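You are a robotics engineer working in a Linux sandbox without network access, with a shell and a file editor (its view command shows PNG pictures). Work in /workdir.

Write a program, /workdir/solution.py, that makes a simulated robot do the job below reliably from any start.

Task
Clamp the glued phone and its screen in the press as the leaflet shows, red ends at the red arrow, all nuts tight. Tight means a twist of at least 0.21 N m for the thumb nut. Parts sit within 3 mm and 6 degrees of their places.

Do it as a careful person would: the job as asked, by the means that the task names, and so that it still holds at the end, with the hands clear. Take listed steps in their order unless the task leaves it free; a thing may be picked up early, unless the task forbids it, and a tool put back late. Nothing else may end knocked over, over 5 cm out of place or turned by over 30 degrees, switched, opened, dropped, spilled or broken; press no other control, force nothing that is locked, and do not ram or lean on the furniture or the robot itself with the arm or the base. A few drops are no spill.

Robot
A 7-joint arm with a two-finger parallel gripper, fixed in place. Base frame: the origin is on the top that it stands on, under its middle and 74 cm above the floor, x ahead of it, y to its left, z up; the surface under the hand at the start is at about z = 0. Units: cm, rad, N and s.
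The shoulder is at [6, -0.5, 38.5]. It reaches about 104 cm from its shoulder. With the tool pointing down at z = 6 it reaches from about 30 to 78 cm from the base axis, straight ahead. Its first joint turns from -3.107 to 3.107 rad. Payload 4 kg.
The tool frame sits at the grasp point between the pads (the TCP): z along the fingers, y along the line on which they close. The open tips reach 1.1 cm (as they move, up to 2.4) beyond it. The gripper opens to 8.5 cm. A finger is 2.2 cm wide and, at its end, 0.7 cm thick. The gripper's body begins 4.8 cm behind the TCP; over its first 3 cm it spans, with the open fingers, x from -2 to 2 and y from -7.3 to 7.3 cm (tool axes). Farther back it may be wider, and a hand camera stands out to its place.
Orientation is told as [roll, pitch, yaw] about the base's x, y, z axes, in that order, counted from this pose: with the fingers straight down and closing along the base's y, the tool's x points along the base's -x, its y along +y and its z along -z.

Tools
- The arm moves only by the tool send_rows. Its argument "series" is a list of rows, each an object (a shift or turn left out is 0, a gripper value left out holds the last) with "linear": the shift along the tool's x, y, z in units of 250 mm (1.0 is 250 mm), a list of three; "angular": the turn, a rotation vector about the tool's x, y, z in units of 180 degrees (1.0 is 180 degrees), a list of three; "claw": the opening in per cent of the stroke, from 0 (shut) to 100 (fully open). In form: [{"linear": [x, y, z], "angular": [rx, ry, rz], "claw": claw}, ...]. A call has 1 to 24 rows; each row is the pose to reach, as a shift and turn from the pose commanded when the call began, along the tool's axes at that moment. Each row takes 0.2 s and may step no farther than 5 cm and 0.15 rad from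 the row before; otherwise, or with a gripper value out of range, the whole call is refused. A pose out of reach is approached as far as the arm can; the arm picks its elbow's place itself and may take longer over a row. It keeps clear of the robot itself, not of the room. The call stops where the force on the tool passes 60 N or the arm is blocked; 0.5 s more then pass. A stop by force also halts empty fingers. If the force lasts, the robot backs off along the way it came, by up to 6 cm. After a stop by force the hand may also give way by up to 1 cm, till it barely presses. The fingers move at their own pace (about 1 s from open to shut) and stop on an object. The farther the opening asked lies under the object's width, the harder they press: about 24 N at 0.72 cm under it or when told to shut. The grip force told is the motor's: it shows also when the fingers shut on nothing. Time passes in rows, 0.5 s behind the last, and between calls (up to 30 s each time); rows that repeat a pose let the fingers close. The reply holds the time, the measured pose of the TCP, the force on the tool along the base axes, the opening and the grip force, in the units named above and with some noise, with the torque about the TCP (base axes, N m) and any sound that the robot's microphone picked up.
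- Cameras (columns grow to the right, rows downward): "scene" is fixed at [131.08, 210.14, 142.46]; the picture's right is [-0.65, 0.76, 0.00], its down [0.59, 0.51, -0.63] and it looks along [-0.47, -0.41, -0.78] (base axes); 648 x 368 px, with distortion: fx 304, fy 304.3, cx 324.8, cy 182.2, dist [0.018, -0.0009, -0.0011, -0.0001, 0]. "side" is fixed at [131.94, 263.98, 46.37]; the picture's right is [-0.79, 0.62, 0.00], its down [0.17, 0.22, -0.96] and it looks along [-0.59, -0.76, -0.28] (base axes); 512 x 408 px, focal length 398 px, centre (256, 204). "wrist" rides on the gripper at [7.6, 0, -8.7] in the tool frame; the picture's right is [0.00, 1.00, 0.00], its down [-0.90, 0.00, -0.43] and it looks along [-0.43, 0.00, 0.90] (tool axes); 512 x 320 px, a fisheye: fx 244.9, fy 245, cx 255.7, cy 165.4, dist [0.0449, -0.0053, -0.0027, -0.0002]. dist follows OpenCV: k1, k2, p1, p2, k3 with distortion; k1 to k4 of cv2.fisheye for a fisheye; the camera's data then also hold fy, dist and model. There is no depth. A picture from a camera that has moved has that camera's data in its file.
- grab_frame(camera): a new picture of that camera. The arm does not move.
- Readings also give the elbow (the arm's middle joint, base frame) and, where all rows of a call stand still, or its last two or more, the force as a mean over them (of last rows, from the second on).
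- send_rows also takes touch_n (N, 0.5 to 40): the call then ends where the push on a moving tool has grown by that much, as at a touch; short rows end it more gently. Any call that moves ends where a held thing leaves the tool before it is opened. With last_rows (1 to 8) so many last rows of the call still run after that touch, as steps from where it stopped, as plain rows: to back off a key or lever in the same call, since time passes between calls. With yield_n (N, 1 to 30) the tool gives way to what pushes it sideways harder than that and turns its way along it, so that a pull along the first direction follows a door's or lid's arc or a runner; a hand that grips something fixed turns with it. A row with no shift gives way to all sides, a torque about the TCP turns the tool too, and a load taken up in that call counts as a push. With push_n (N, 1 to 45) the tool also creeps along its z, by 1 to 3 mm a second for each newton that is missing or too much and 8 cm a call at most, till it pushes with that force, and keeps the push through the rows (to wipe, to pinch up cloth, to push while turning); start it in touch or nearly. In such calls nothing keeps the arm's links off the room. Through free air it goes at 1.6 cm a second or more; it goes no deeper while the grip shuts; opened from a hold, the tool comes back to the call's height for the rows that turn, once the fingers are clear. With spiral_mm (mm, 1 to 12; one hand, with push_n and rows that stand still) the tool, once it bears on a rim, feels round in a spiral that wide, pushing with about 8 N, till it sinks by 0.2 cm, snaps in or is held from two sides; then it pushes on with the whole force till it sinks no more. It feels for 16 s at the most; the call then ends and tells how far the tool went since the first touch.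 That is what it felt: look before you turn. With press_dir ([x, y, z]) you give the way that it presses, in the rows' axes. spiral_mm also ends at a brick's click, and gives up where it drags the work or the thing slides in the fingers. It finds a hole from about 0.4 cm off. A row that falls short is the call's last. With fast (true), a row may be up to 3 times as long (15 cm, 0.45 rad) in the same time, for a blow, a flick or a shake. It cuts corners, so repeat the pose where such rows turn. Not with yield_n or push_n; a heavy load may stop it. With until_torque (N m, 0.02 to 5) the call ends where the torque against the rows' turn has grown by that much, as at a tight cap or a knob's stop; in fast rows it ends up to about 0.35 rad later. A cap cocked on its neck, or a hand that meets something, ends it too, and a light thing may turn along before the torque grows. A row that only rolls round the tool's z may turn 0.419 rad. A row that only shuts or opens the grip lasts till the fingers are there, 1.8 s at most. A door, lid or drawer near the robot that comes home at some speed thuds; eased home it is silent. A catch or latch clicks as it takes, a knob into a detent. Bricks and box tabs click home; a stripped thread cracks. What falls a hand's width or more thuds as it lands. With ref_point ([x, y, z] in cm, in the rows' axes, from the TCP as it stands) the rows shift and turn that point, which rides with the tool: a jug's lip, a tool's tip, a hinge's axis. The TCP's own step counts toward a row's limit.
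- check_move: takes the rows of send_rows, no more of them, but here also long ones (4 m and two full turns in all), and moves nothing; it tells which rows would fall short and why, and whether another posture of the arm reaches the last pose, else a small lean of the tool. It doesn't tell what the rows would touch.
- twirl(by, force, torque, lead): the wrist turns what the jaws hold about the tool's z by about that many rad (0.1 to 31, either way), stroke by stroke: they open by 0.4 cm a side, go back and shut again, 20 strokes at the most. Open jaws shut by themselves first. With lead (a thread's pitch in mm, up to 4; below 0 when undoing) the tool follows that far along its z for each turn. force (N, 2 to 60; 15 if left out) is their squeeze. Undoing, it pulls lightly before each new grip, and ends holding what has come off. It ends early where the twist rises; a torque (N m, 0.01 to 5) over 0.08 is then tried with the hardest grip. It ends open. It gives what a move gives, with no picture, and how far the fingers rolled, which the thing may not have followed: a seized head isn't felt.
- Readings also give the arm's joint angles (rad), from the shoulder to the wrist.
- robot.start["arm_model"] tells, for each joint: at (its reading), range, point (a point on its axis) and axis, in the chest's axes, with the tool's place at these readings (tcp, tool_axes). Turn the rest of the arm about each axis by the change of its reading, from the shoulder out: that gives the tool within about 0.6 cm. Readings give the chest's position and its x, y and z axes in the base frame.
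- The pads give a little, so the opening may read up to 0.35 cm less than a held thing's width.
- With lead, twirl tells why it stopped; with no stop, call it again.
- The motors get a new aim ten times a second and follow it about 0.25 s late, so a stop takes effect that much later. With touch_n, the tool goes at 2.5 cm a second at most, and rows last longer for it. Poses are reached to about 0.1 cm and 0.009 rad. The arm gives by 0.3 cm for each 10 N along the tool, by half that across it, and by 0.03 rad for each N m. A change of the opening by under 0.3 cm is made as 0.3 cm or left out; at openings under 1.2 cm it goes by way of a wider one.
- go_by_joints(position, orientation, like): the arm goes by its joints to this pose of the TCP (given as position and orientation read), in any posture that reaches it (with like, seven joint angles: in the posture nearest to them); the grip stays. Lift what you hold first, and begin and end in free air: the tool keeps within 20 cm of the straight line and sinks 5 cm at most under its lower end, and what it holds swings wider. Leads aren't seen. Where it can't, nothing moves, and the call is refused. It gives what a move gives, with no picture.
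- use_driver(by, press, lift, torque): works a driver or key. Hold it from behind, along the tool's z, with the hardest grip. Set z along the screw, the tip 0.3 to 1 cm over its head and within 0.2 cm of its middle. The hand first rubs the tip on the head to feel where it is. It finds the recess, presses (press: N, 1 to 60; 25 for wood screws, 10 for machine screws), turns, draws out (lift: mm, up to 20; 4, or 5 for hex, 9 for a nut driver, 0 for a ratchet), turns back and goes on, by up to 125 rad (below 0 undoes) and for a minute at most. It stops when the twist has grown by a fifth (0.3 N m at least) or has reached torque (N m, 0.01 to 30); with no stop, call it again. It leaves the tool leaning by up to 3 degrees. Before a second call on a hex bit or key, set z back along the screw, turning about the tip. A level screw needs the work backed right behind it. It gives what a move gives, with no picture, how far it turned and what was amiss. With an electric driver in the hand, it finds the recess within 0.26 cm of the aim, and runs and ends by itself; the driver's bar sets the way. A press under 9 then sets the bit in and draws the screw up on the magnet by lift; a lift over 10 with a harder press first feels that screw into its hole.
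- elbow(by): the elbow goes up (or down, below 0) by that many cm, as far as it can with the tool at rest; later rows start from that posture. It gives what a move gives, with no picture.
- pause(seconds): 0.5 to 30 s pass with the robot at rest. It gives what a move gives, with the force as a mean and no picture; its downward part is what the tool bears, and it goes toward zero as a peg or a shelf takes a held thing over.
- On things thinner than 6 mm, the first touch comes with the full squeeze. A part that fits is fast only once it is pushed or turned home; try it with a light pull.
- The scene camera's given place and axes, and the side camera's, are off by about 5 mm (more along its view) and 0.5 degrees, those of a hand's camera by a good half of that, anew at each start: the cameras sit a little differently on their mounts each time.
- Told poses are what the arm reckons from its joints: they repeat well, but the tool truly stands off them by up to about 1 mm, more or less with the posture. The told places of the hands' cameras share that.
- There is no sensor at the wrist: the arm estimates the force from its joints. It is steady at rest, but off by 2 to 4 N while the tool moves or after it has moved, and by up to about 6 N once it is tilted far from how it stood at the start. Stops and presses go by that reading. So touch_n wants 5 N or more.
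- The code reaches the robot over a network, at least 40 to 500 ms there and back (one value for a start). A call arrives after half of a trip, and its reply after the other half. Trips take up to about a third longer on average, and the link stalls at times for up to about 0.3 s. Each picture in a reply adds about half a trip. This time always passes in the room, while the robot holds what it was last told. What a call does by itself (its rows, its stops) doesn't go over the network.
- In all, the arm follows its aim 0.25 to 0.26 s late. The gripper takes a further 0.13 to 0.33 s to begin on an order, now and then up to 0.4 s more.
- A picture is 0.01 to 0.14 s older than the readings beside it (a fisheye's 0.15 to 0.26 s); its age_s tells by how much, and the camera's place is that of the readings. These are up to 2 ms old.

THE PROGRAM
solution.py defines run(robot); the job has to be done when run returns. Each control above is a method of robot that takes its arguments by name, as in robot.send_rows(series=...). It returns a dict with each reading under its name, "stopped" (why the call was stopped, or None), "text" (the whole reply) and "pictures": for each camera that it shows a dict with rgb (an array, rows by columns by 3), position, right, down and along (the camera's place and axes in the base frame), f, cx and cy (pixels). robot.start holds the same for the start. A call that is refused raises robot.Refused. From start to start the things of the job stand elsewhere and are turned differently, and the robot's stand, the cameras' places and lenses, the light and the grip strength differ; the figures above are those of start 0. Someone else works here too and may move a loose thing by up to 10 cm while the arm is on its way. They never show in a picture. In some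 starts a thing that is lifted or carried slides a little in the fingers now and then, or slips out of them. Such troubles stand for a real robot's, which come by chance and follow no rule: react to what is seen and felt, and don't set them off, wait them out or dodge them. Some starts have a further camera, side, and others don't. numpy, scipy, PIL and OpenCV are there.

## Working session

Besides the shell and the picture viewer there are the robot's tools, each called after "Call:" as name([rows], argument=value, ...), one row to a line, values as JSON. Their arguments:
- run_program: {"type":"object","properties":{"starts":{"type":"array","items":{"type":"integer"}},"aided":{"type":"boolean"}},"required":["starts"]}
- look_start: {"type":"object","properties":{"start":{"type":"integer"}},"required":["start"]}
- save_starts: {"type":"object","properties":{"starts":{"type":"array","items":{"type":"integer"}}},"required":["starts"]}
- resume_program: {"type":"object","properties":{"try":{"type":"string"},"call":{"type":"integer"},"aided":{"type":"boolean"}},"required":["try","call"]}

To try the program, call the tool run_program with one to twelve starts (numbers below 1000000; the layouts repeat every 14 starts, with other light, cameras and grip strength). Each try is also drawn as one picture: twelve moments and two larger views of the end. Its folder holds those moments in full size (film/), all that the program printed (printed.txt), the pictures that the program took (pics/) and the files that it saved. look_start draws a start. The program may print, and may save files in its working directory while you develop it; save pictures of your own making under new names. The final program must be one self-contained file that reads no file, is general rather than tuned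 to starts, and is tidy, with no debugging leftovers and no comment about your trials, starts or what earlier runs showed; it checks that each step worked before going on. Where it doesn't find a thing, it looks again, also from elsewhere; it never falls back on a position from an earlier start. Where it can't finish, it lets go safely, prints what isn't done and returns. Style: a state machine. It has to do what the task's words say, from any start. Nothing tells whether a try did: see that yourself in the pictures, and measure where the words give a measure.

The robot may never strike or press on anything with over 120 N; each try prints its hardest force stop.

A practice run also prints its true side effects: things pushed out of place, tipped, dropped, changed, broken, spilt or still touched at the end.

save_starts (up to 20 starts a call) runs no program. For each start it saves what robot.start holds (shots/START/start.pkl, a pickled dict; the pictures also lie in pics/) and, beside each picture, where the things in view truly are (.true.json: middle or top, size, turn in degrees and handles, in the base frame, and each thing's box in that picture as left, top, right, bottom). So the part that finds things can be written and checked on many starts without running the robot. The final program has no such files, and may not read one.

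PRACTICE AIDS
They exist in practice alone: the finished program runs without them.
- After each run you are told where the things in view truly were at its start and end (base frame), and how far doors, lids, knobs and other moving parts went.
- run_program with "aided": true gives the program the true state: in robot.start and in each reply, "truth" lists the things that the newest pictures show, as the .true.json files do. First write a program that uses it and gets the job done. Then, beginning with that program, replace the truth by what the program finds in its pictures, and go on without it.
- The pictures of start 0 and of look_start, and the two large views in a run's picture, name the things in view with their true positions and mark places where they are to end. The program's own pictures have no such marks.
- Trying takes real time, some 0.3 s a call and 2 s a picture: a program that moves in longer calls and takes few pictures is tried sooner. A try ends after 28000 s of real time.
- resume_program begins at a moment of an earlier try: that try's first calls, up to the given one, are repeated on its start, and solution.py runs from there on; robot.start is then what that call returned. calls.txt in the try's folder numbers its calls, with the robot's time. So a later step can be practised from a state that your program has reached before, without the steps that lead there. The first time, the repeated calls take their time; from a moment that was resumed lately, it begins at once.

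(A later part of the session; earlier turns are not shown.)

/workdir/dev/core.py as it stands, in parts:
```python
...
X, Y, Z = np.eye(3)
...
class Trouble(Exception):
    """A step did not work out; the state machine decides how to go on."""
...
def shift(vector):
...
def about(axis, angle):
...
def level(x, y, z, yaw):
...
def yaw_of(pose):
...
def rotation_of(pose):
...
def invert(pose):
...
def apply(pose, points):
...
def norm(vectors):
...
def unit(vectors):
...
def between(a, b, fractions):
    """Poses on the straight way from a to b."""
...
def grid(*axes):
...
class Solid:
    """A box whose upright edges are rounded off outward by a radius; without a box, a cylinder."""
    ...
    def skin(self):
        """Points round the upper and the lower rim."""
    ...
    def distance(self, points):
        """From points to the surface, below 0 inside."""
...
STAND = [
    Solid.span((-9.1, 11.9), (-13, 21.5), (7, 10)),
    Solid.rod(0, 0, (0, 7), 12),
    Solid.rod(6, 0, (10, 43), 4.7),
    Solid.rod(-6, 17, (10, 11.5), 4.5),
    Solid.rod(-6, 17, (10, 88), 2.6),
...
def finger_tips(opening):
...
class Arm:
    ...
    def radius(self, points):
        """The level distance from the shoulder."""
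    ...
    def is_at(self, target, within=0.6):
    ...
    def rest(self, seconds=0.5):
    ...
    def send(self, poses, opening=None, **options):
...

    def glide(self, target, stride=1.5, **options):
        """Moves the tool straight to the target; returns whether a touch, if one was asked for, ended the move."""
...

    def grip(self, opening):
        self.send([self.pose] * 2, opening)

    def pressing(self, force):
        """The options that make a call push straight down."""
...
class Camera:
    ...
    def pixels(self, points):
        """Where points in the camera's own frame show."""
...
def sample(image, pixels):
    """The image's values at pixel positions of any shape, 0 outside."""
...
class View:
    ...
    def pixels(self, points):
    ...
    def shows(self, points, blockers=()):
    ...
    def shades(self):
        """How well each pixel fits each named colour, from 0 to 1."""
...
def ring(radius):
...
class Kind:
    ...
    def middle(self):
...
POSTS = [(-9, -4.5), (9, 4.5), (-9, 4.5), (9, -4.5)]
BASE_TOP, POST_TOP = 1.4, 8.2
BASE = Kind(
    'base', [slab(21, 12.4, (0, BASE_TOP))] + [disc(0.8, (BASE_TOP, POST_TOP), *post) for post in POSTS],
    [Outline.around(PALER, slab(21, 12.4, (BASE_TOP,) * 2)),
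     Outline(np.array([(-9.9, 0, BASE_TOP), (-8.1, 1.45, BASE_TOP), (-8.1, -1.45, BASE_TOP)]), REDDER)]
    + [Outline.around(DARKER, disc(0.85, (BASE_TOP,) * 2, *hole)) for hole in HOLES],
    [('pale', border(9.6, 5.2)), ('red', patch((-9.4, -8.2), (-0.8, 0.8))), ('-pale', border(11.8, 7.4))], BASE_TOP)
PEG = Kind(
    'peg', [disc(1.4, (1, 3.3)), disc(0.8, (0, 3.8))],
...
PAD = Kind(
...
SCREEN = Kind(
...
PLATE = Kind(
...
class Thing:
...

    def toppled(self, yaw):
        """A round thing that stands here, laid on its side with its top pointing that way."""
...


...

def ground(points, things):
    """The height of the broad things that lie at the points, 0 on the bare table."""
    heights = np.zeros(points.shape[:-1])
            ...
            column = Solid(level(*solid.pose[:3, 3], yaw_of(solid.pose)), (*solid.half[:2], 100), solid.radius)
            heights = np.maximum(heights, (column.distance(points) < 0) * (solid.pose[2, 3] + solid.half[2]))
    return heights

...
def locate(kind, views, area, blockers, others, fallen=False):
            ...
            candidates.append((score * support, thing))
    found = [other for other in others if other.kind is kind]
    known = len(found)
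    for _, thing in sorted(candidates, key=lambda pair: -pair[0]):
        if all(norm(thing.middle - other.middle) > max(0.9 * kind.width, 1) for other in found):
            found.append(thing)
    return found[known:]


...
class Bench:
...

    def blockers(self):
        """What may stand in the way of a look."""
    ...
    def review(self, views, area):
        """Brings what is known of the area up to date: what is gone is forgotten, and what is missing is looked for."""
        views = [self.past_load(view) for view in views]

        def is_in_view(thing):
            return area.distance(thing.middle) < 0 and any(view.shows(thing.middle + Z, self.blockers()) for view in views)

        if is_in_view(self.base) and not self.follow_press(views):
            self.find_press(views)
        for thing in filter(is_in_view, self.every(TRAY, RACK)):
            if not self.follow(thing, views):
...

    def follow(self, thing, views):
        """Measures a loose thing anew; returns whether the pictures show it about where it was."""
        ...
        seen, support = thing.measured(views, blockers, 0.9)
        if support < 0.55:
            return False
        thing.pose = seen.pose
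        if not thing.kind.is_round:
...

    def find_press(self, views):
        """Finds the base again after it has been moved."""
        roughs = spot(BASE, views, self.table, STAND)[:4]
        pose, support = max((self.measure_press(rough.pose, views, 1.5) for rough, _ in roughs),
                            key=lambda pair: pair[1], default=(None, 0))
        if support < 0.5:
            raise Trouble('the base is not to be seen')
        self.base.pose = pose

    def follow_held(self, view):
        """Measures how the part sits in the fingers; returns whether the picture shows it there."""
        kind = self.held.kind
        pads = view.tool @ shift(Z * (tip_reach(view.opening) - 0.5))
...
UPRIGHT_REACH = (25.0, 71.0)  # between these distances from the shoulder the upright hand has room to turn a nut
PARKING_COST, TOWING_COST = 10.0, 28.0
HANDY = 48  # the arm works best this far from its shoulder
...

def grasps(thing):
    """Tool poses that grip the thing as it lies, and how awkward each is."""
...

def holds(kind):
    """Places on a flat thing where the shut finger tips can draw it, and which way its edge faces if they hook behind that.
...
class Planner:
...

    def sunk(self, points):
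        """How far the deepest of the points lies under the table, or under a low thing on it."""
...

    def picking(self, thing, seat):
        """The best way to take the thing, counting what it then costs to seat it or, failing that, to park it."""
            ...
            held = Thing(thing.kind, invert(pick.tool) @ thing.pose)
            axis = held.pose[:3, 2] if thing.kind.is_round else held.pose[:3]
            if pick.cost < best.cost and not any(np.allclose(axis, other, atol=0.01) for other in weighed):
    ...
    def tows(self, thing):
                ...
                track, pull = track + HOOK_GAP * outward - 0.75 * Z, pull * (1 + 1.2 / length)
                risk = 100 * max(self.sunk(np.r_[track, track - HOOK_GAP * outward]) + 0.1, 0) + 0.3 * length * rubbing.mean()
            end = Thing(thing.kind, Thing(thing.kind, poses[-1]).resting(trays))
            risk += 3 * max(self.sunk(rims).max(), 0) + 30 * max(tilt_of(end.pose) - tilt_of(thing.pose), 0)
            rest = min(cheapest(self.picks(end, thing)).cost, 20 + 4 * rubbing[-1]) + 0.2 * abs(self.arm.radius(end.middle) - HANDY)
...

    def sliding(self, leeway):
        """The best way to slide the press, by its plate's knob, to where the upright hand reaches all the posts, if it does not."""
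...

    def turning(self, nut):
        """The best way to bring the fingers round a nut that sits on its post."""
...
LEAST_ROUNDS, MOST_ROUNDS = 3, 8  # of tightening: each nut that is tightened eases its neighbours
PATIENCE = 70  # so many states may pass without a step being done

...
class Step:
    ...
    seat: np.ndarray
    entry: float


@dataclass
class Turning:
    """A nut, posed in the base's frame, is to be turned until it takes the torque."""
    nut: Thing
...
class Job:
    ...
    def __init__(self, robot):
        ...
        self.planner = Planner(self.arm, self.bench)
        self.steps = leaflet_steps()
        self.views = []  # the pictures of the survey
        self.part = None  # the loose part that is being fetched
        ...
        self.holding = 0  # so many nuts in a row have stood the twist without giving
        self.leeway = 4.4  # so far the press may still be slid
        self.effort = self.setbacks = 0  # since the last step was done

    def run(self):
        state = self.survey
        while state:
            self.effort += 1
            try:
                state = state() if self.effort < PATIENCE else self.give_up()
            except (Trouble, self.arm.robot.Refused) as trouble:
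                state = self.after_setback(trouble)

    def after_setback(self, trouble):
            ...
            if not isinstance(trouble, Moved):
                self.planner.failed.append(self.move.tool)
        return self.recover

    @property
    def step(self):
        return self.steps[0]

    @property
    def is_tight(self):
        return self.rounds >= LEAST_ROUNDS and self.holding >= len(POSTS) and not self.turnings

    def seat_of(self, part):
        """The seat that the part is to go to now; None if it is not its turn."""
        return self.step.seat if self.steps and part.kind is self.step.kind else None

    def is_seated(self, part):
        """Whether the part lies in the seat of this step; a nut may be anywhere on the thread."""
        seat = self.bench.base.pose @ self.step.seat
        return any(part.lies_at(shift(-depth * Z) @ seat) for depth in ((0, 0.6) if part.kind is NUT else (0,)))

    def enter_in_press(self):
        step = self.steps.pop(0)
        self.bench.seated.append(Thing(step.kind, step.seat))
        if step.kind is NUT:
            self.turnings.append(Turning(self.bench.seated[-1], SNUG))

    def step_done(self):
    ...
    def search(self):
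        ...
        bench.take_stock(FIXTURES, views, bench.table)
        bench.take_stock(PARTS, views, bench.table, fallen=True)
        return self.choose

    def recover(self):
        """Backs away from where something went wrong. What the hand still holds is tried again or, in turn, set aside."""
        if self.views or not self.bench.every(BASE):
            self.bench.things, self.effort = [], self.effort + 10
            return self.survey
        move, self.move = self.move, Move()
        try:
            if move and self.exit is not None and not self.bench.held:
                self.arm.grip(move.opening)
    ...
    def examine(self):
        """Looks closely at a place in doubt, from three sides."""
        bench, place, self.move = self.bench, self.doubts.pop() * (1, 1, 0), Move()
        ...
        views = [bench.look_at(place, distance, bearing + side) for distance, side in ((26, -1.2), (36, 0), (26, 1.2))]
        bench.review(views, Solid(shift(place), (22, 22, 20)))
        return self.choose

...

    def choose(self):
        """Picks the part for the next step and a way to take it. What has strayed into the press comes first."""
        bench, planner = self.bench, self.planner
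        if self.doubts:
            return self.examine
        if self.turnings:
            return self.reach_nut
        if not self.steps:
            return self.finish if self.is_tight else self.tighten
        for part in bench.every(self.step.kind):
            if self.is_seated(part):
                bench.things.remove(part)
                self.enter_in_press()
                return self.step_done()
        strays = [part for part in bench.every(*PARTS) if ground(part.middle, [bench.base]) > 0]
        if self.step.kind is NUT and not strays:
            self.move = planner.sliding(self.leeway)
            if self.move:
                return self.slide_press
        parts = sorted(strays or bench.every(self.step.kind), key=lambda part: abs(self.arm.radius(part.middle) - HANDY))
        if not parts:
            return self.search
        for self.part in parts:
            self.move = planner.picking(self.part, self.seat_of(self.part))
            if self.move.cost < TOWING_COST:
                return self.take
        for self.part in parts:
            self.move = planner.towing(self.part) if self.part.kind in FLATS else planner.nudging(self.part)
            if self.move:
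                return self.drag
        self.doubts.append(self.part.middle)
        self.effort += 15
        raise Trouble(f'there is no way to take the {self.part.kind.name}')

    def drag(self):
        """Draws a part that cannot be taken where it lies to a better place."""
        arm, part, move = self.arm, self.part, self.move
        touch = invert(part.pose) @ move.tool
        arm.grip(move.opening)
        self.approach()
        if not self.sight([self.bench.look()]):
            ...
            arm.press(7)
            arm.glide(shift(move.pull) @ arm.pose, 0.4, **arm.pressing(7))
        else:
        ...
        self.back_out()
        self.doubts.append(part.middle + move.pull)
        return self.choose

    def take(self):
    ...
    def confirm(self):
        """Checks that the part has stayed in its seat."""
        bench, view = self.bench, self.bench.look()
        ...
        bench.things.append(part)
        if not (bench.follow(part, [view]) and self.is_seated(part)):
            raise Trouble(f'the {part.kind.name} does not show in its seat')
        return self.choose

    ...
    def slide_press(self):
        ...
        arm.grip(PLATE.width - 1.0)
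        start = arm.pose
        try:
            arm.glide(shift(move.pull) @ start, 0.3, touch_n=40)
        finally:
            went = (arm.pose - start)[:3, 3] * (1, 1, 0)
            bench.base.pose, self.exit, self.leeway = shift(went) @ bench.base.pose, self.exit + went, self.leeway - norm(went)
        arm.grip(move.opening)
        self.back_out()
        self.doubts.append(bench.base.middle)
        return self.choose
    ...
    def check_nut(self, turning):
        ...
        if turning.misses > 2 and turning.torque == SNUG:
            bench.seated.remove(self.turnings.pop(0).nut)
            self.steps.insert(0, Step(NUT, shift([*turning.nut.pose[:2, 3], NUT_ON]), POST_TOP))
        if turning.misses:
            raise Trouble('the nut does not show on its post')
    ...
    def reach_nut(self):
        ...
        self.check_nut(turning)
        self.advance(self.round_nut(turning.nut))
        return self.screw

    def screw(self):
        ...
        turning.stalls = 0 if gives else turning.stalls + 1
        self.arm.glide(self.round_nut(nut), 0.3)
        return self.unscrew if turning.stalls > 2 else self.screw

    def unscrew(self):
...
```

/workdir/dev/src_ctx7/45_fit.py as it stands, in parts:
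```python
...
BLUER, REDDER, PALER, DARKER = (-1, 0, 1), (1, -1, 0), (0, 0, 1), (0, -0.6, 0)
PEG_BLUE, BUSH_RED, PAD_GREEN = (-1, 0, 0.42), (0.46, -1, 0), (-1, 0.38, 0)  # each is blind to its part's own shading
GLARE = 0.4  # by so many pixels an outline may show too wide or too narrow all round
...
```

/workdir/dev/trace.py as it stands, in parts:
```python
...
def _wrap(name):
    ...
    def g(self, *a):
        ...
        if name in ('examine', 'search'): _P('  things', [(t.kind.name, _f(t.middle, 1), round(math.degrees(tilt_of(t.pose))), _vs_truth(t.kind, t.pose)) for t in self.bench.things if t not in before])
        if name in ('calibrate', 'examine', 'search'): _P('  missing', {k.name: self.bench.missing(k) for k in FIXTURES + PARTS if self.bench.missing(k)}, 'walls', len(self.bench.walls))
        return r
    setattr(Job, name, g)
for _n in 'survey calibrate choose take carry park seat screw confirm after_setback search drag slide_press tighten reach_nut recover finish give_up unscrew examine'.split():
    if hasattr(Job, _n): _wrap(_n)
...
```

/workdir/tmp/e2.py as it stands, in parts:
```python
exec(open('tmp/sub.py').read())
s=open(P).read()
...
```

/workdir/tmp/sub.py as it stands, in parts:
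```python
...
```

```bash
cd /workdir; cat > tmp/p3.py <<'E'
from data import *
from mock import Mock
for run,i,n in (('022_start50',77,8),('022_start50',82,8),('022_start47',83,5),('022_start49',69,7)):
    cam,V=load_run(run); v=V[i]; b=bench_at(cam,v); t=b.every(SCREEN)[0]; tray=b.every(TRAY)[0]; b.follow(t,V[i-1:i+1])
    tt=[x for w in V[i-3:i+3] for x in w.truth if x['name']=='stacking board'][0]
    print(run,i,'tray est',f(tray.middle),round(np.degrees(yaw_of(tray.pose)),1),'true',tt['centre'],tt['yaw'],vs_truth(v,SCREEN,t.pose),'rest',vs_truth(v,SCREEN,t.resting([tray])))
    L=invert(tray.pose)@t.pose; print('  corners in tray',f(apply(L,[(x,y,0) for x in (-6.2,6.2) for y in (-2.93,2.93)])))
E
./py tmp/p3.py
```

```text
022_start50 77 tray est [-1.15, 30.26, 0.3] 173.5 true [-1.1, 30.3, 0.6] -7.0 err [-0.02, 0.0, -0.04] yaw 0.7 tilt 10.3/13 z 1.14 rest err [-0.02, 0.0, -0.03] yaw 0.7 tilt 11.0/13 z 1.15
  corners in tray [[17.37, 1.29, 0.56], [17.5, -4.47, 1.61], [4.98, 1.04, 0.67], [5.1, -4.72, 1.71]]
022_start50 82 tray est [-0.66, 31.47, 0.29] 169.8 true [-0.7, 31.4, 0.6] -10.0 err [-0.03, -0.05, 0.05] yaw -0.0 tilt 8.7/10 z 1.02 rest err [-0.03, -0.05, 0.04] yaw -0.0 tilt 8.7/10 z 1.02
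  corners in tray [[17.59, 2.01, 0.59], [17.6, -3.79, 1.48], [5.19, 1.98, 0.59], [5.2, -3.81, 1.48]]
022_start47 83 tray est [57.2, 27.51, 0.26] 50.5 true [57.2, 27.5, 0.6] -130.0 err [-0.01, 0.03, -0.07] yaw -0.2 tilt 9.0/10 z 1.01 rest err [-0.01, 0.03, -0.07] yaw -0.2 tilt 9.0/10 z 1.01
  corners in tray [[13.82, 3.95, 1.5], [13.85, -1.84, 0.59], [1.42, 3.87, 1.51], [1.45, -1.91, 0.59]]
022_start49 69 tray est [5.41, 32.31, 0.34] -168.1 true [5.4, 32.3, 0.6] 12.0 err [-0.04, -0.06, 0.01] yaw 0.5 tilt 7.5/8 z 0.89 rest err [-0.04, -0.06, -0.0] yaw 0.3 tilt 7.5/8 z 0.87
  corners in tray [[22.91, -7.72, -0.04], [19.82, -12.69, 0.36], [12.5, -1.14, 1.33], [9.41, -6.1, 1.74]]
```

```bash
cd /workdir; cat > tmp/e3.py <<'E'
exec(open('tmp/sub.py').read())
F='dev/src/45_fit.py'
sub(F,"(-1, 0, 0.42), (0.46","(-0.5, -0.55, 0.45), (0.46")
# --- things
sub(T,'''    def toppled(self, yaw):''','''    def is_same_as(self, other):
        """Whether the two are one thing, seen twice."""
        off, kind = self.middle - other.middle, self.kind
        return other.kind is kind and norm(off[:2]) < 0.9 * max(kind.width, 1) and (kind.is_round or abs(off[2]) < 1.4)

    def toppled(self, yaw):''')
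sub(T,'''def ground(points, things):
    """The height of the broad things that lie at the points, 0 on the bare table."""''','''def ground(points, things, margin=0.0):
    """The height of the broad things that lie at the points, or within the margin of them; 0 on the bare table."""''')
sub(T,"(column.distance(points) < 0) *","(column.distance(points) < margin) *")
sub(T,'''    found = [other for other in others if other.kind is kind]
    known = len(found)
    for _, thing in sorted(candidates, key=lambda pair: -pair[0]):
        if all(norm(thing.middle - other.middle) > max(0.9 * kind.width, 1) for other in found):
            found.append(thing)
    return found[known:]
''','''    found = []
    for _, thing in sorted(candidates, key=lambda pair: -pair[0]):
        if not any(map(thing.is_same_as, [*others, *found])):
            found.append(thing)
    return found
''')
# --- bench
sub(B,'''    def blockers(self):''','''    def strays(self):
        """The loose parts that lie on the press, the topmost first."""
        return sorted((part for part in self.every(*PARTS) if ground(part.middle, [self.base]) > 0), key=lambda part: -part.middle[2])

    def unseat(self, part):
        """Counts a part of the press as loose again; returns it as such."""
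        self.seated.remove(part)
        self.things.append(Thing(part.kind, self.base.pose @ part.pose))
        return self.things[-1]

    def blockers(self):''')
sub(B,'''        views = [self.past_load(view) for view in views]

        def is_in_view(thing):''','''        def is_in_view(thing):''')
sub(B,'''        if is_in_view(self.base) and not self.follow_press(views):
            self.find_press(views)
''','''        if area.distance(self.base.middle) < -6 and not self.follow_press(views):
            self.find_press(views)
''')
sub(B,'''    def follow(self, thing, views):''','''    def check_seats(self, views):
        """Strikes those pegs off the press that do not show in their holes, and the top layer if it has shifted."""
        for peg in self.in_press(PEG):
            top = apply(self.base.pose @ peg.pose, np.c_[ring(0.12), np.full(12, 3.85)])
            blue = np.hstack([sample(view.shades['blue'], view.pixels(top))[view.shows(top, self.blockers())] for view in views])
            if len(blue) and blue.mean() < 0.3:
                self.seated.remove(peg)
        for layer in [part for part in self.seated if part.kind in FLATS][-1:]:
            loose = self.unseat(layer)
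            if not self.follow(loose, views):
                self.things.remove(loose)
            elif loose.lies_at(self.base.pose @ layer.pose):
                self.things.remove(loose)
                self.seated.append(layer)

    def follow(self, thing, views):''')
sub(B,'''        if support < 0.55:
            return False
        thing.pose = seen.pose''','''        if support < 0.55 or any(map(seen.is_same_as, self.others(thing))):
            return False
        thing.pose = seen.pose''')
s=open(B).read(); a=s.index('    def find_press('); b=s.index('    def follow_held(')
s=s[:a]+'''    def find_press(self, views):
        """Looks for the base after it has been moved: round about where it was, and wherever its pattern shows."""
        nearby = [self.base.pose @ level(x, y, 0, yaw) for x, y, yaw in grid((0, -3, 3), (0, -3, 3), (0, -0.3, 0.3))]
        best = 0.5
        for rough in nearby + [rough.pose for rough, _ in spot(BASE, views, self.table, STAND)[:4]]:
            pose, support = self.measure_press(rough, views, 1.5)
            if support > best:
                self.base.pose, best = pose, support
            if best > 0.75:
                return

'''+s[b:]
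open(B,'w').write(s)
# --- arm
s=open(A).read(); a=s.index('    def glide('); b=s.index('    def grip(')
s=s[:a]+'''    def stroke(self, target, stride, **options):
        """Sends the tool straight to the target; returns whether a touch, if one was asked for, ended the move."""
        step = invert(self.pose) @ target
        count = math.ceil(max(norm(step[:3, 3]) / stride, norm(rotation_of(step)) / 0.08, 1))
        poses = between(self.pose, target, np.arange(1, count + 1) / count)
        return any(self.send(poses[first:first + 24], **options) for first in range(0, count, 24))

    def glide(self, target, stride=1.5, **options):
        """The same, and makes sure that the tool gets there unless it touches."""
        for _ in range(2):
            if self.stroke(target, stride, **options):
                return True
            if not self.is_at(target):
                self.rest(1.0)
            if self.is_at(target):
                return False
        raise Trouble('the arm fell short')

    def haul(self, pull):
        """Draws something heavy along. The arm gives under the load, so it goes in short strokes and by what it measures."""
        start = self.pose
        for _ in range(math.ceil(norm(pull) / 0.6) + 3):
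            left = norm(pull) - (self.pose - start)[:3, 3] @ unit(pull)
            if left < 0.2 or self.stroke(shift(min(left, 0.6) * unit(pull)) @ self.pose, 0.3, touch_n=30):
                return

'''+s[b:]
open(A,'w').write(s)
# --- planner
sub(P,"PARKING_COST, TOWING_COST","LEEWAY = 4.2  # so far the press may be slid from its place\nPARKING_COST, TOWING_COST")
s=open(P).read(); a=s.index('def grasps('); b=s.index('def holds(')
s=s[:a]+'''def grasps(thing, layered=False):
    """Tool poses that grip the thing as it lies, and how awkward each is.

    Once there are layers in the press, a peg has to be held at the fingers' edge to go in beside them.
    """
    kind, stance = thing.kind, thing.pose @ shift(Z * thing.kind.tip_height)
    spins, offsets, leans = SPINS, (0,), np.r_[LEANS, SLIGHT_LEANS] if kind is NUT else LEANS
    if kind in FLATS:
        spins, offsets, leans = (0, math.pi), (0, -1.5, 1.5, -3, 3, -4.5, 4.5), LEANS[1:-1]
    elif thing.is_lying:
        stance = level(*thing.middle[:2], thing.underside + 0.15, math.atan2(thing.pose[1, 2], thing.pose[0, 2]))
        spins, offsets = (0, math.pi), (0.7, 0, -0.7) if kind is PEG else (0, -0.4, 0.4)
    depths = (0.15, 0) if kind is SCREEN else (0,)
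    asides = (0.7, -0.7) if kind is PEG and layered and not thing.is_lying else (0,)
    spin, offset, lean, depth, aside = grid(spins, offsets, leans, depths, asides).T
    place = shift(np.outer(offset, X) - np.outer(depth, Z)) @ about(Z, spin) @ shift(np.outer(aside, X))
    return stance @ place @ leaning(kind.width, lean), 0.6 * np.abs(offset - offsets[0]) + 4 * (depths[0] - depth) + 3 * lean ** 2


'''+s[b:]
a=s.index('    def sunk('); b=s.index('    def picking(')
s=s[:a]+'''    def sunk(self, points, without, margin=0.0):
        """How far the deepest of the points lies under the table, or under a broad thing on it."""
        return np.maximum(ground(points, self.bench.others(without), margin) - points[..., 2], 0).max(-1)

    def picks(self, thing, without):
        """The ways to grip the thing, the cheapest first."""
        (tools, awkward), kind, moves = grasps(thing, bool(self.bench.in_press(PAD))), thing.kind, []
        core = apply(thing.pose, kind.body[0].skin() * (0.9, 0.8, 1))
        allowed = 0.1 + self.sunk(core, without)  # a rough pose may itself be too low
        on_posts = kind in (PLATE, BUSH) and thing.underside > 4
        ways = LOOK_BACK * Z[None] if on_posts else ways_out(tools)
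        for spare, extra in zip(OPEN_BY, (0, 1.5)):
            if cheapest(moves).cost > extra:
                tips = np.vstack([finger_tips(kind.width + share * spare) for share in (0, 0.5, 1)])
                stubbing = np.maximum(self.sunk(apply(tools, tips), without, 0.2) - allowed, 0)
                moves += self.rate(tools, ways, awkward + extra + 100 * stubbing, kind.width + spare, thing.underside, without)
        return sorted(moves, key=lambda move: move.cost)

'''+s[b:]
open(P,'w').write(s)
sub(P,"axis = held.pose[:3, 2] if thing.kind.is_round else held.pose[:3]","axis = held.pose[:3, 2:] if thing.kind.is_round else held.pose[:3]")
sub(P,"100 * max(self.sunk(np.r_[track, track - HOOK_GAP * outward]) + 0.1, 0)","100 * self.sunk(np.r_[track, track - HOOK_GAP * outward] - 0.1 * Z, thing)")
sub(P,"3 * max(self.sunk(rims).max(), 0)","3 * self.sunk(rims, thing).max()")
s=open(P).read(); a=s.index('    def sliding('); b=s.index('    def turning(')
s=s[:a]+'''    def sliding(self, home):
        """The best way to slide the press, by its plate's knob, to where the upright hand reaches the posts better, if need be."""
        base = self.bench.base
        heading, length = grid(SPINS, np.linspace(0, LEEWAY, 7)).T
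        pulls = np.vstack([np.zeros(3), (home - base.middle) * (1, 1, 0) + length[:, None] * about(Z, heading)[:, :3, 0]])
        radii = self.arm.radius(apply(shift(pulls) @ base.pose, np.c_[POSTS, np.zeros(4)]))
        margin = np.minimum(radii - UPRIGHT_REACH[0], UPRIGHT_REACH[1] - radii).min(1)
        if margin[0] > -0.4:
            return Move()
        board, solids = base.solids[0], [STAND[1]] + solids_of([thing for thing in self.bench.things if thing is not base])
        rims = np.vstack([solid.skin() for solid in solids]) * (1, 1, 0) + 0.5 * Z
        room = np.min([board.distance(rims - pulls[:, None]).min(1)]
                      + [solid.distance(board.skin() + pulls[:, None]).min(1) for solid in solids], axis=0)
        costs = 0.2 * norm(pulls) - 2 * margin.clip(max=1.5) - room.clip(max=2.5)
        costs[(margin < margin[0] + 0.8) | (room < 0.3)] = np.inf
        if not np.isfinite(costs.min()):
            return Move()
        tools, awkward = grasps(Thing(PLATE, base.pose @ self.bench.in_press(PLATE)[0].pose))
        moves = self.rate(tools, LOOK_BACK * Z[None], awkward, PLATE.width + OPEN_BY[0], POST_TOP)
        return self.first_to_pull(moves, pulls[costs.argmin()], POST_TOP)

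'''+s[b:]
open(P,'w').write(s)
# --- job
sub(J,"PATIENCE = 70  # so many states may pass without a step being done","PATIENCE, MOST_STATES = 80, 700  # so many states may pass without a step being done, and in all")
sub(J,'''    entry: float

''','''    entry: float

    def is_done_by(self, part):
        return part.kind is self.kind and norm((part.pose - self.seat)[:3, 3]) < 1.4

''')
sub(J,'''        self.steps = leaflet_steps()
''','''        self.leaflet = leaflet_steps()
''')
sub(J,'''        self.leeway = 4.4  # so far the press may still be slid
''','''        self.unchecked = False  # whether the parts in the press have to be checked before the next one goes in
        self.clearing = False  # whether the press is being opened again
        self.may_reopen = True
        self.home = None  # where the press stood when the plate went on
''')
sub(J,'''        while state:
            self.effort += 1
            try:
                state = state() if self.effort < PATIENCE else self.give_up()
            except (Trouble, self.arm.robot.Refused) as trouble:
                state = self.after_setback(trouble)
''','''        for count in itertools.count():
            self.effort += 1
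            try:
                state = state() if self.effort < PATIENCE and count < MOST_STATES else self.give_up()
            except (Trouble, self.arm.robot.Refused) as trouble:
                state = self.after_setback(trouble)
            if not state:
                return
''')
sub(J,'''                self.planner.failed.append(self.move.tool)
        return self.recover

    @property
    def step(self):''','''                self.planner.failed.append(self.move.tool)
        if self.doubts and self.bench.seated and not self.bench.in_press(PLATE) and not isinstance(trouble, Moved):
            self.unchecked |= self.bench.base.solids[0].distance(self.doubts[-1] * (1, 1, 0)) < 12
        return self.recover

    @property
    def steps(self):
        """The steps that are still to be done."""
        return [step for step in self.leaflet if not any(map(step.is_done_by, self.bench.seated))]

    @property
    def step(self):''')
sub(J,"return self.step.seat if self.steps and part.kind is self.step.kind else None","return self.step.seat if self.steps and part.kind is self.step.kind and not self.unchecked else None")
sub(J,'''    def is_seated(self, part):
        """Whether the part lies in the seat of this step; a nut may be anywhere on the thread."""
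        seat = self.bench.base.pose @ self.step.seat
        return any(part.lies_at(shift(-depth * Z) @ seat) for depth in ((0, 0.6) if part.kind is NUT else (0,)))

    def enter_in_press(self):
        step = self.steps.pop(0)
''','''    def is_seated(self, part, step):
        """Whether the part lies in the seat of the step; a nut may be anywhere on the thread."""
        seat = self.bench.base.pose @ step.seat
        depths = (0, 0.6) if part.kind is NUT else (0,)
        return part.kind is step.kind and any(part.lies_at(shift(-depth * Z) @ seat) for depth in depths)

    def enter_in_press(self, step):
''')
sub(J,'''        if step.kind is NUT:
            self.turnings.append(Turning(self.bench.seated[-1], SNUG))
''','''        if step.kind is PLATE:
            self.home = self.bench.base.middle
        if step.kind is NUT:
            self.turnings.append(Turning(self.bench.seated[-1], SNUG))
''')
sub(J,'''        bench.take_stock(PARTS, views, bench.table, fallen=True)
        return self.choose
''','''        bench.take_stock(PARTS, views, bench.table, fallen=True)
        is_lost = self.effort > 20 and (bench.missing(BUSH) or bench.missing(NUT))
        return self.reopen if is_lost and self.may_reopen and bench.in_press(PLATE) and not bench.in_press(NUT) else self.choose

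    def reopen(self):
        """Has the bushes and the plate taken off again: a part that is nowhere else may have rolled under the plate."""
        for part in self.bench.in_press(BUSH) + self.bench.in_press(PLATE):
            self.bench.unseat(part)
        self.unchecked, self.clearing, self.may_reopen = True, True, False
        return self.step_done()
''')
sub(J,'''        """Looks closely at a place in doubt, from three sides."""''','''        """Looks closely at a place in doubt, from three sides. If that is the press, with nothing on top, its parts are checked."""''')
sub(J,'''        bench.review(views, Solid(shift(place), (22, 22, 20)))
''','''        area = Solid(shift(place), (22, 22, 20))
        bench.review(views, area)
        if self.unchecked and norm(place - bench.base.middle) < 7 and not bench.strays():
            self.unchecked = self.clearing = False
            bench.check_seats(views)
            bench.take_stock(PARTS, views, area, fallen=True)
''')
s=open(J).read(); a=s.index('    def choose(self):'); b=s.index('    def drag(self):')
s=s[:a]+'''    def choose(self):
        """Decides what is to be done next. What has strayed into the press comes before the next step."""
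        bench = self.bench
        if self.doubts:
            return self.examine
        if self.turnings:
            return self.reach_nut
        if not self.steps:
            return self.finish if self.is_tight else self.tighten
        for part, step in itertools.product(bench.every(self.step.kind), self.steps):
            if self.is_seated(part, step) and not self.clearing:
                bench.things.remove(part)
                self.enter_in_press(step)
                return self.step_done()
        if bench.strays():
            return self.fetch(bench.strays()[:1])
        if self.unchecked:
            self.doubts.append(bench.base.middle)
            return self.examine
        if not bench.every(self.step.kind) or (self.step.kind is NUT and bench.missing(NUT)):
            return self.search
        self.move = self.planner.sliding(self.home) if self.step.kind is NUT else Move()
        if self.move:
            return self.slide_press
        return self.fetch(sorted(bench.every(self.step.kind), key=lambda part: abs(self.arm.radius(part.middle) - HANDY)))

    def fetch(self, parts):
        """Plans to take the first of the parts that lies well for it or, failing that, to draw one to a better place."""
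        planner = self.planner
        for self.part in parts:
            self.move = planner.picking(self.part, self.seat_of(self.part))
            if self.move.cost < TOWING_COST and sum(norm(tool[:3, 3] - self.part.middle) < 8 for tool in planner.failed) < 2:
                return self.take
        for self.part in parts:
            self.move = planner.towing(self.part) if self.part.kind in FLATS else planner.nudging(self.part)
            if self.move:
                return self.drag
        self.move = planner.picking(self.part, self.seat_of(self.part))
        if self.move:
            return self.take
        self.doubts.append(self.part.middle)
        self.effort += 15
        raise Trouble(f'there is no way to take the {self.part.kind.name}')

'''+s[b:]
open(J,'w').write(s)
sub(J,"arm.glide(shift(move.pull) @ arm.pose, 0.4, **arm.pressing(7))","arm.stroke(shift(move.pull) @ arm.pose, 0.4, **arm.pressing(7))")
sub(J,'''        self.doubts.append(part.middle + move.pull)
''','''        self.doubts.append(part.middle + move.pull)
        self.planner.failed = []
''')
sub(J,'''            self.enter_in_press()
            return self.screw''','''            self.enter_in_press(step)
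            return self.screw''')
sub(J,'''        """Checks that the part has stayed in its seat."""''','''        """Checks that the part has stayed in its seat. Before a pad or the plate hides more, the whole press is to be checked."""''')
sub(J,'''self.is_seated(part)):
            raise Trouble(f'the {part.kind.name} does not show in its seat')
''','''self.is_seated(part, self.step)):
            raise Trouble(f'the {part.kind.name} does not show in its seat')
        self.unchecked = self.steps[1].kind in (PAD, PLATE)
''')
sub(J,'''        start = arm.pose
        try:
            arm.glide(shift(move.pull) @ start, 0.3, touch_n=40)
        finally:
            went = (arm.pose - start)[:3, 3] * (1, 1, 0)
            bench.base.pose, self.exit, self.leeway = shift(went) @ bench.base.pose, self.exit + went, self.leeway - norm(went)
        arm.grip(move.opening)
        self.back_out()
''','''        start = arm.pose
        try:
            arm.haul(move.pull)
            arm.grip(move.opening)
        finally:
            went = (arm.pose - start)[:3, 3] * (1, 1, 0)
            bench.base.pose, self.exit = shift(went) @ bench.base.pose, self.exit + went
        self.back_out()
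''')
sub(J,'''            bench.seated.remove(self.turnings.pop(0).nut)
            self.steps.insert(0, Step(NUT, shift([*turning.nut.pose[:2, 3], NUT_ON]), POST_TOP))
''','''            bench.seated.remove(self.turnings.pop(0).nut)
''')
sub(J,'''        self.arm.glide(self.round_nut(nut), 0.3)
        return self.unscrew if turning.stalls > 2 else self.screw
''','''        if self.arm.joints[5] < 0.45:  # turning straightens the wrist, and a straight wrist makes the arm swing about
            self.back_out()
            return self.reach_nut
        self.arm.glide(self.round_nut(nut), 0.3)
        return self.unscrew if turning.stalls > 2 else self.screw
''')
sub(J,'''        self.advance(self.round_nut(turning.nut))
        return self.screw
''','''        self.advance(self.round_nut(turning.nut))
        return self.unscrew if turning.stalls > 2 else self.screw
''')
sub(TR,"unscrew examine'","unscrew examine reopen'")
sub(TR,"'walls', len(self.bench.walls))","'walls', len(self.bench.walls), 'seated', len(self.bench.seated), 'unchecked' * bool(self.unchecked))")
E
python3 tmp/e3.py; python3 dev/build.py dev/trace.py; cat > tmp/p4.py <<'E'
from data import *
from mock import Mock
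import time
# audit on saved examine views near the press
for run in sys.argv[1:]:
    cam,V=load_run(run); i=0; out=[]
    while i<len(V):
        v=V[i]
        if v.state in('examine','confirm') and v.seated and not any(t.kind is PLATE for t in v.seated):
            vs=V[i:i+3] if v.state=='examine' else [v]; b=bench_at(cam,v); b.seated=list(b.seated)
            if norm((v.tool[:3,3]-b.base.middle)[:2])<18 and (v.state=='examine' or len(b.in_press(PEG))>4):
                o=[]
                for peg in b.in_press(PEG):
                    top=apply(b.base.pose@peg.pose,np.c_[ring(0.12),np.full(12,3.85)])
                    blue=np.hstack([sample(w.shades['blue'],w.pixels(top))[w.shows(top,b.blockers())] for w in vs]); o.append(f'{min(blue.mean()*10,9):.0f}' if len(blue) else '-')
                out.append(f"{i}{v.state[0]}:{''.join(o)}")
            i+=len(vs)
        else: i+=1
    print(run,' '.join(out))
E
./py tmp/p4.py 022_start42 022_start45 022_start46 022_start47 022_start48 022_start49 022_start50 022_start51 022_start52 022_start55
```

```text
022_start42 69c:99909 76c:399099 80e:397009 89c:299009 96c:195009 106c:999009 113c:000000
022_start45 54c:-999- 61c:999999 78c:999999 85c:999999 92c:999999 99c:000000
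022_start46 61c:9999- 68c:999999 79c:999999 90c:939799 97c:989999 104c:000000
022_start47 62c:99-99 69c:979999 76c:999999
022_start48 54c:9999- 61c:999999 68c:-99999 79e:999099 88c:999099 100c:999099 107c:000000
022_start49 53c:99-99 60c:999999 67c:999996 79c:999996 86c:999999 98c:000000
022_start50 53c:-9999 60c:999999 75c:999999
022_start51 58c:-9999 65c:999999 68e:286969 77c:999999 84c:999999 100e:909709 109c:999909 110e:989919 119c:000000
022_start52 53c:-9999 60c:999999 67c:999999 74c:999999 81c:899999 88c:000000
022_start55 53c:-7--- 60c:499999 67c:499999 74c:999999 81c:396999 94c:000000
```

```bash
cd /workdir && ls && wc -l dev/src/*.py && cat tmp/p4.py && cat tmp/sub.py
```

```text
dev
lg
log.txt
pics
py
res
runs
shots
solution.py
start0
tmp
tw
    34 dev/src/00_head.py
   139 dev/src/10_geometry.py
   145 dev/src/20_robot.py
   184 dev/src/30_arm.py
   127 dev/src/40_camera.py
   101 dev/src/45_fit.py
    52 dev/src/50_room.py
   292 dev/src/55_things.py
   251 dev/src/60_bench.py
   287 dev/src/70_plan.py
   536 dev/src/80_job.py
  2148 total
from data import *
from mock import Mock
import time
# audit on saved examine views near the press
for run in sys.argv[1:]:
    cam,V=load_run(run); i=0; out=[]
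    while i<len(V):
        v=V[i]
        if v.state in('examine','confirm') and v.seated and not any(t.kind is PLATE for t in v.seated):
            vs=V[i:i+3] if v.state=='examine' else [v]; b=bench_at(cam,v); b.seated=list(b.seated)
            if norm((v.tool[:3,3]-b.base.middle)[:2])<18 and (v.state=='examine' or len(b.in_press(PEG))>4):
                o=[]
                for peg in b.in_press(PEG):
                    top=apply(b.base.pose@peg.pose,np.c_[ring(0.12),np.full(12,3.85)])
                    blue=np.hstack([sample(w.shades['blue'],w.pixels(top))[w.shows(top,b.blockers())] for w in vs]); o.append(f'{min(blue.mean()*10,9):.0f}' if len(blue) else '-')
                out.append(f"{i}{v.state[0]}:{''.join(o)}")
            i+=len(vs)
        else: i+=1
    print(run,' '.join(out))
A='dev/src/30_arm.py'; P='dev/src/70_plan.py'; B='dev/src/60_bench.py'; T='dev/src/55_things.py'; J='dev/src/80_job.py'; R='dev/src/20_robot.py'; TR='dev/trace.py'
def sub(path, old, new, count=1):
    s=open(path).read(); assert s.count(old)>=1, (path, old[:60]); assert count!=1 or s.count(old)==1, ('many', old[:60]); open(path,'w').write(s.replace(old,new))
```

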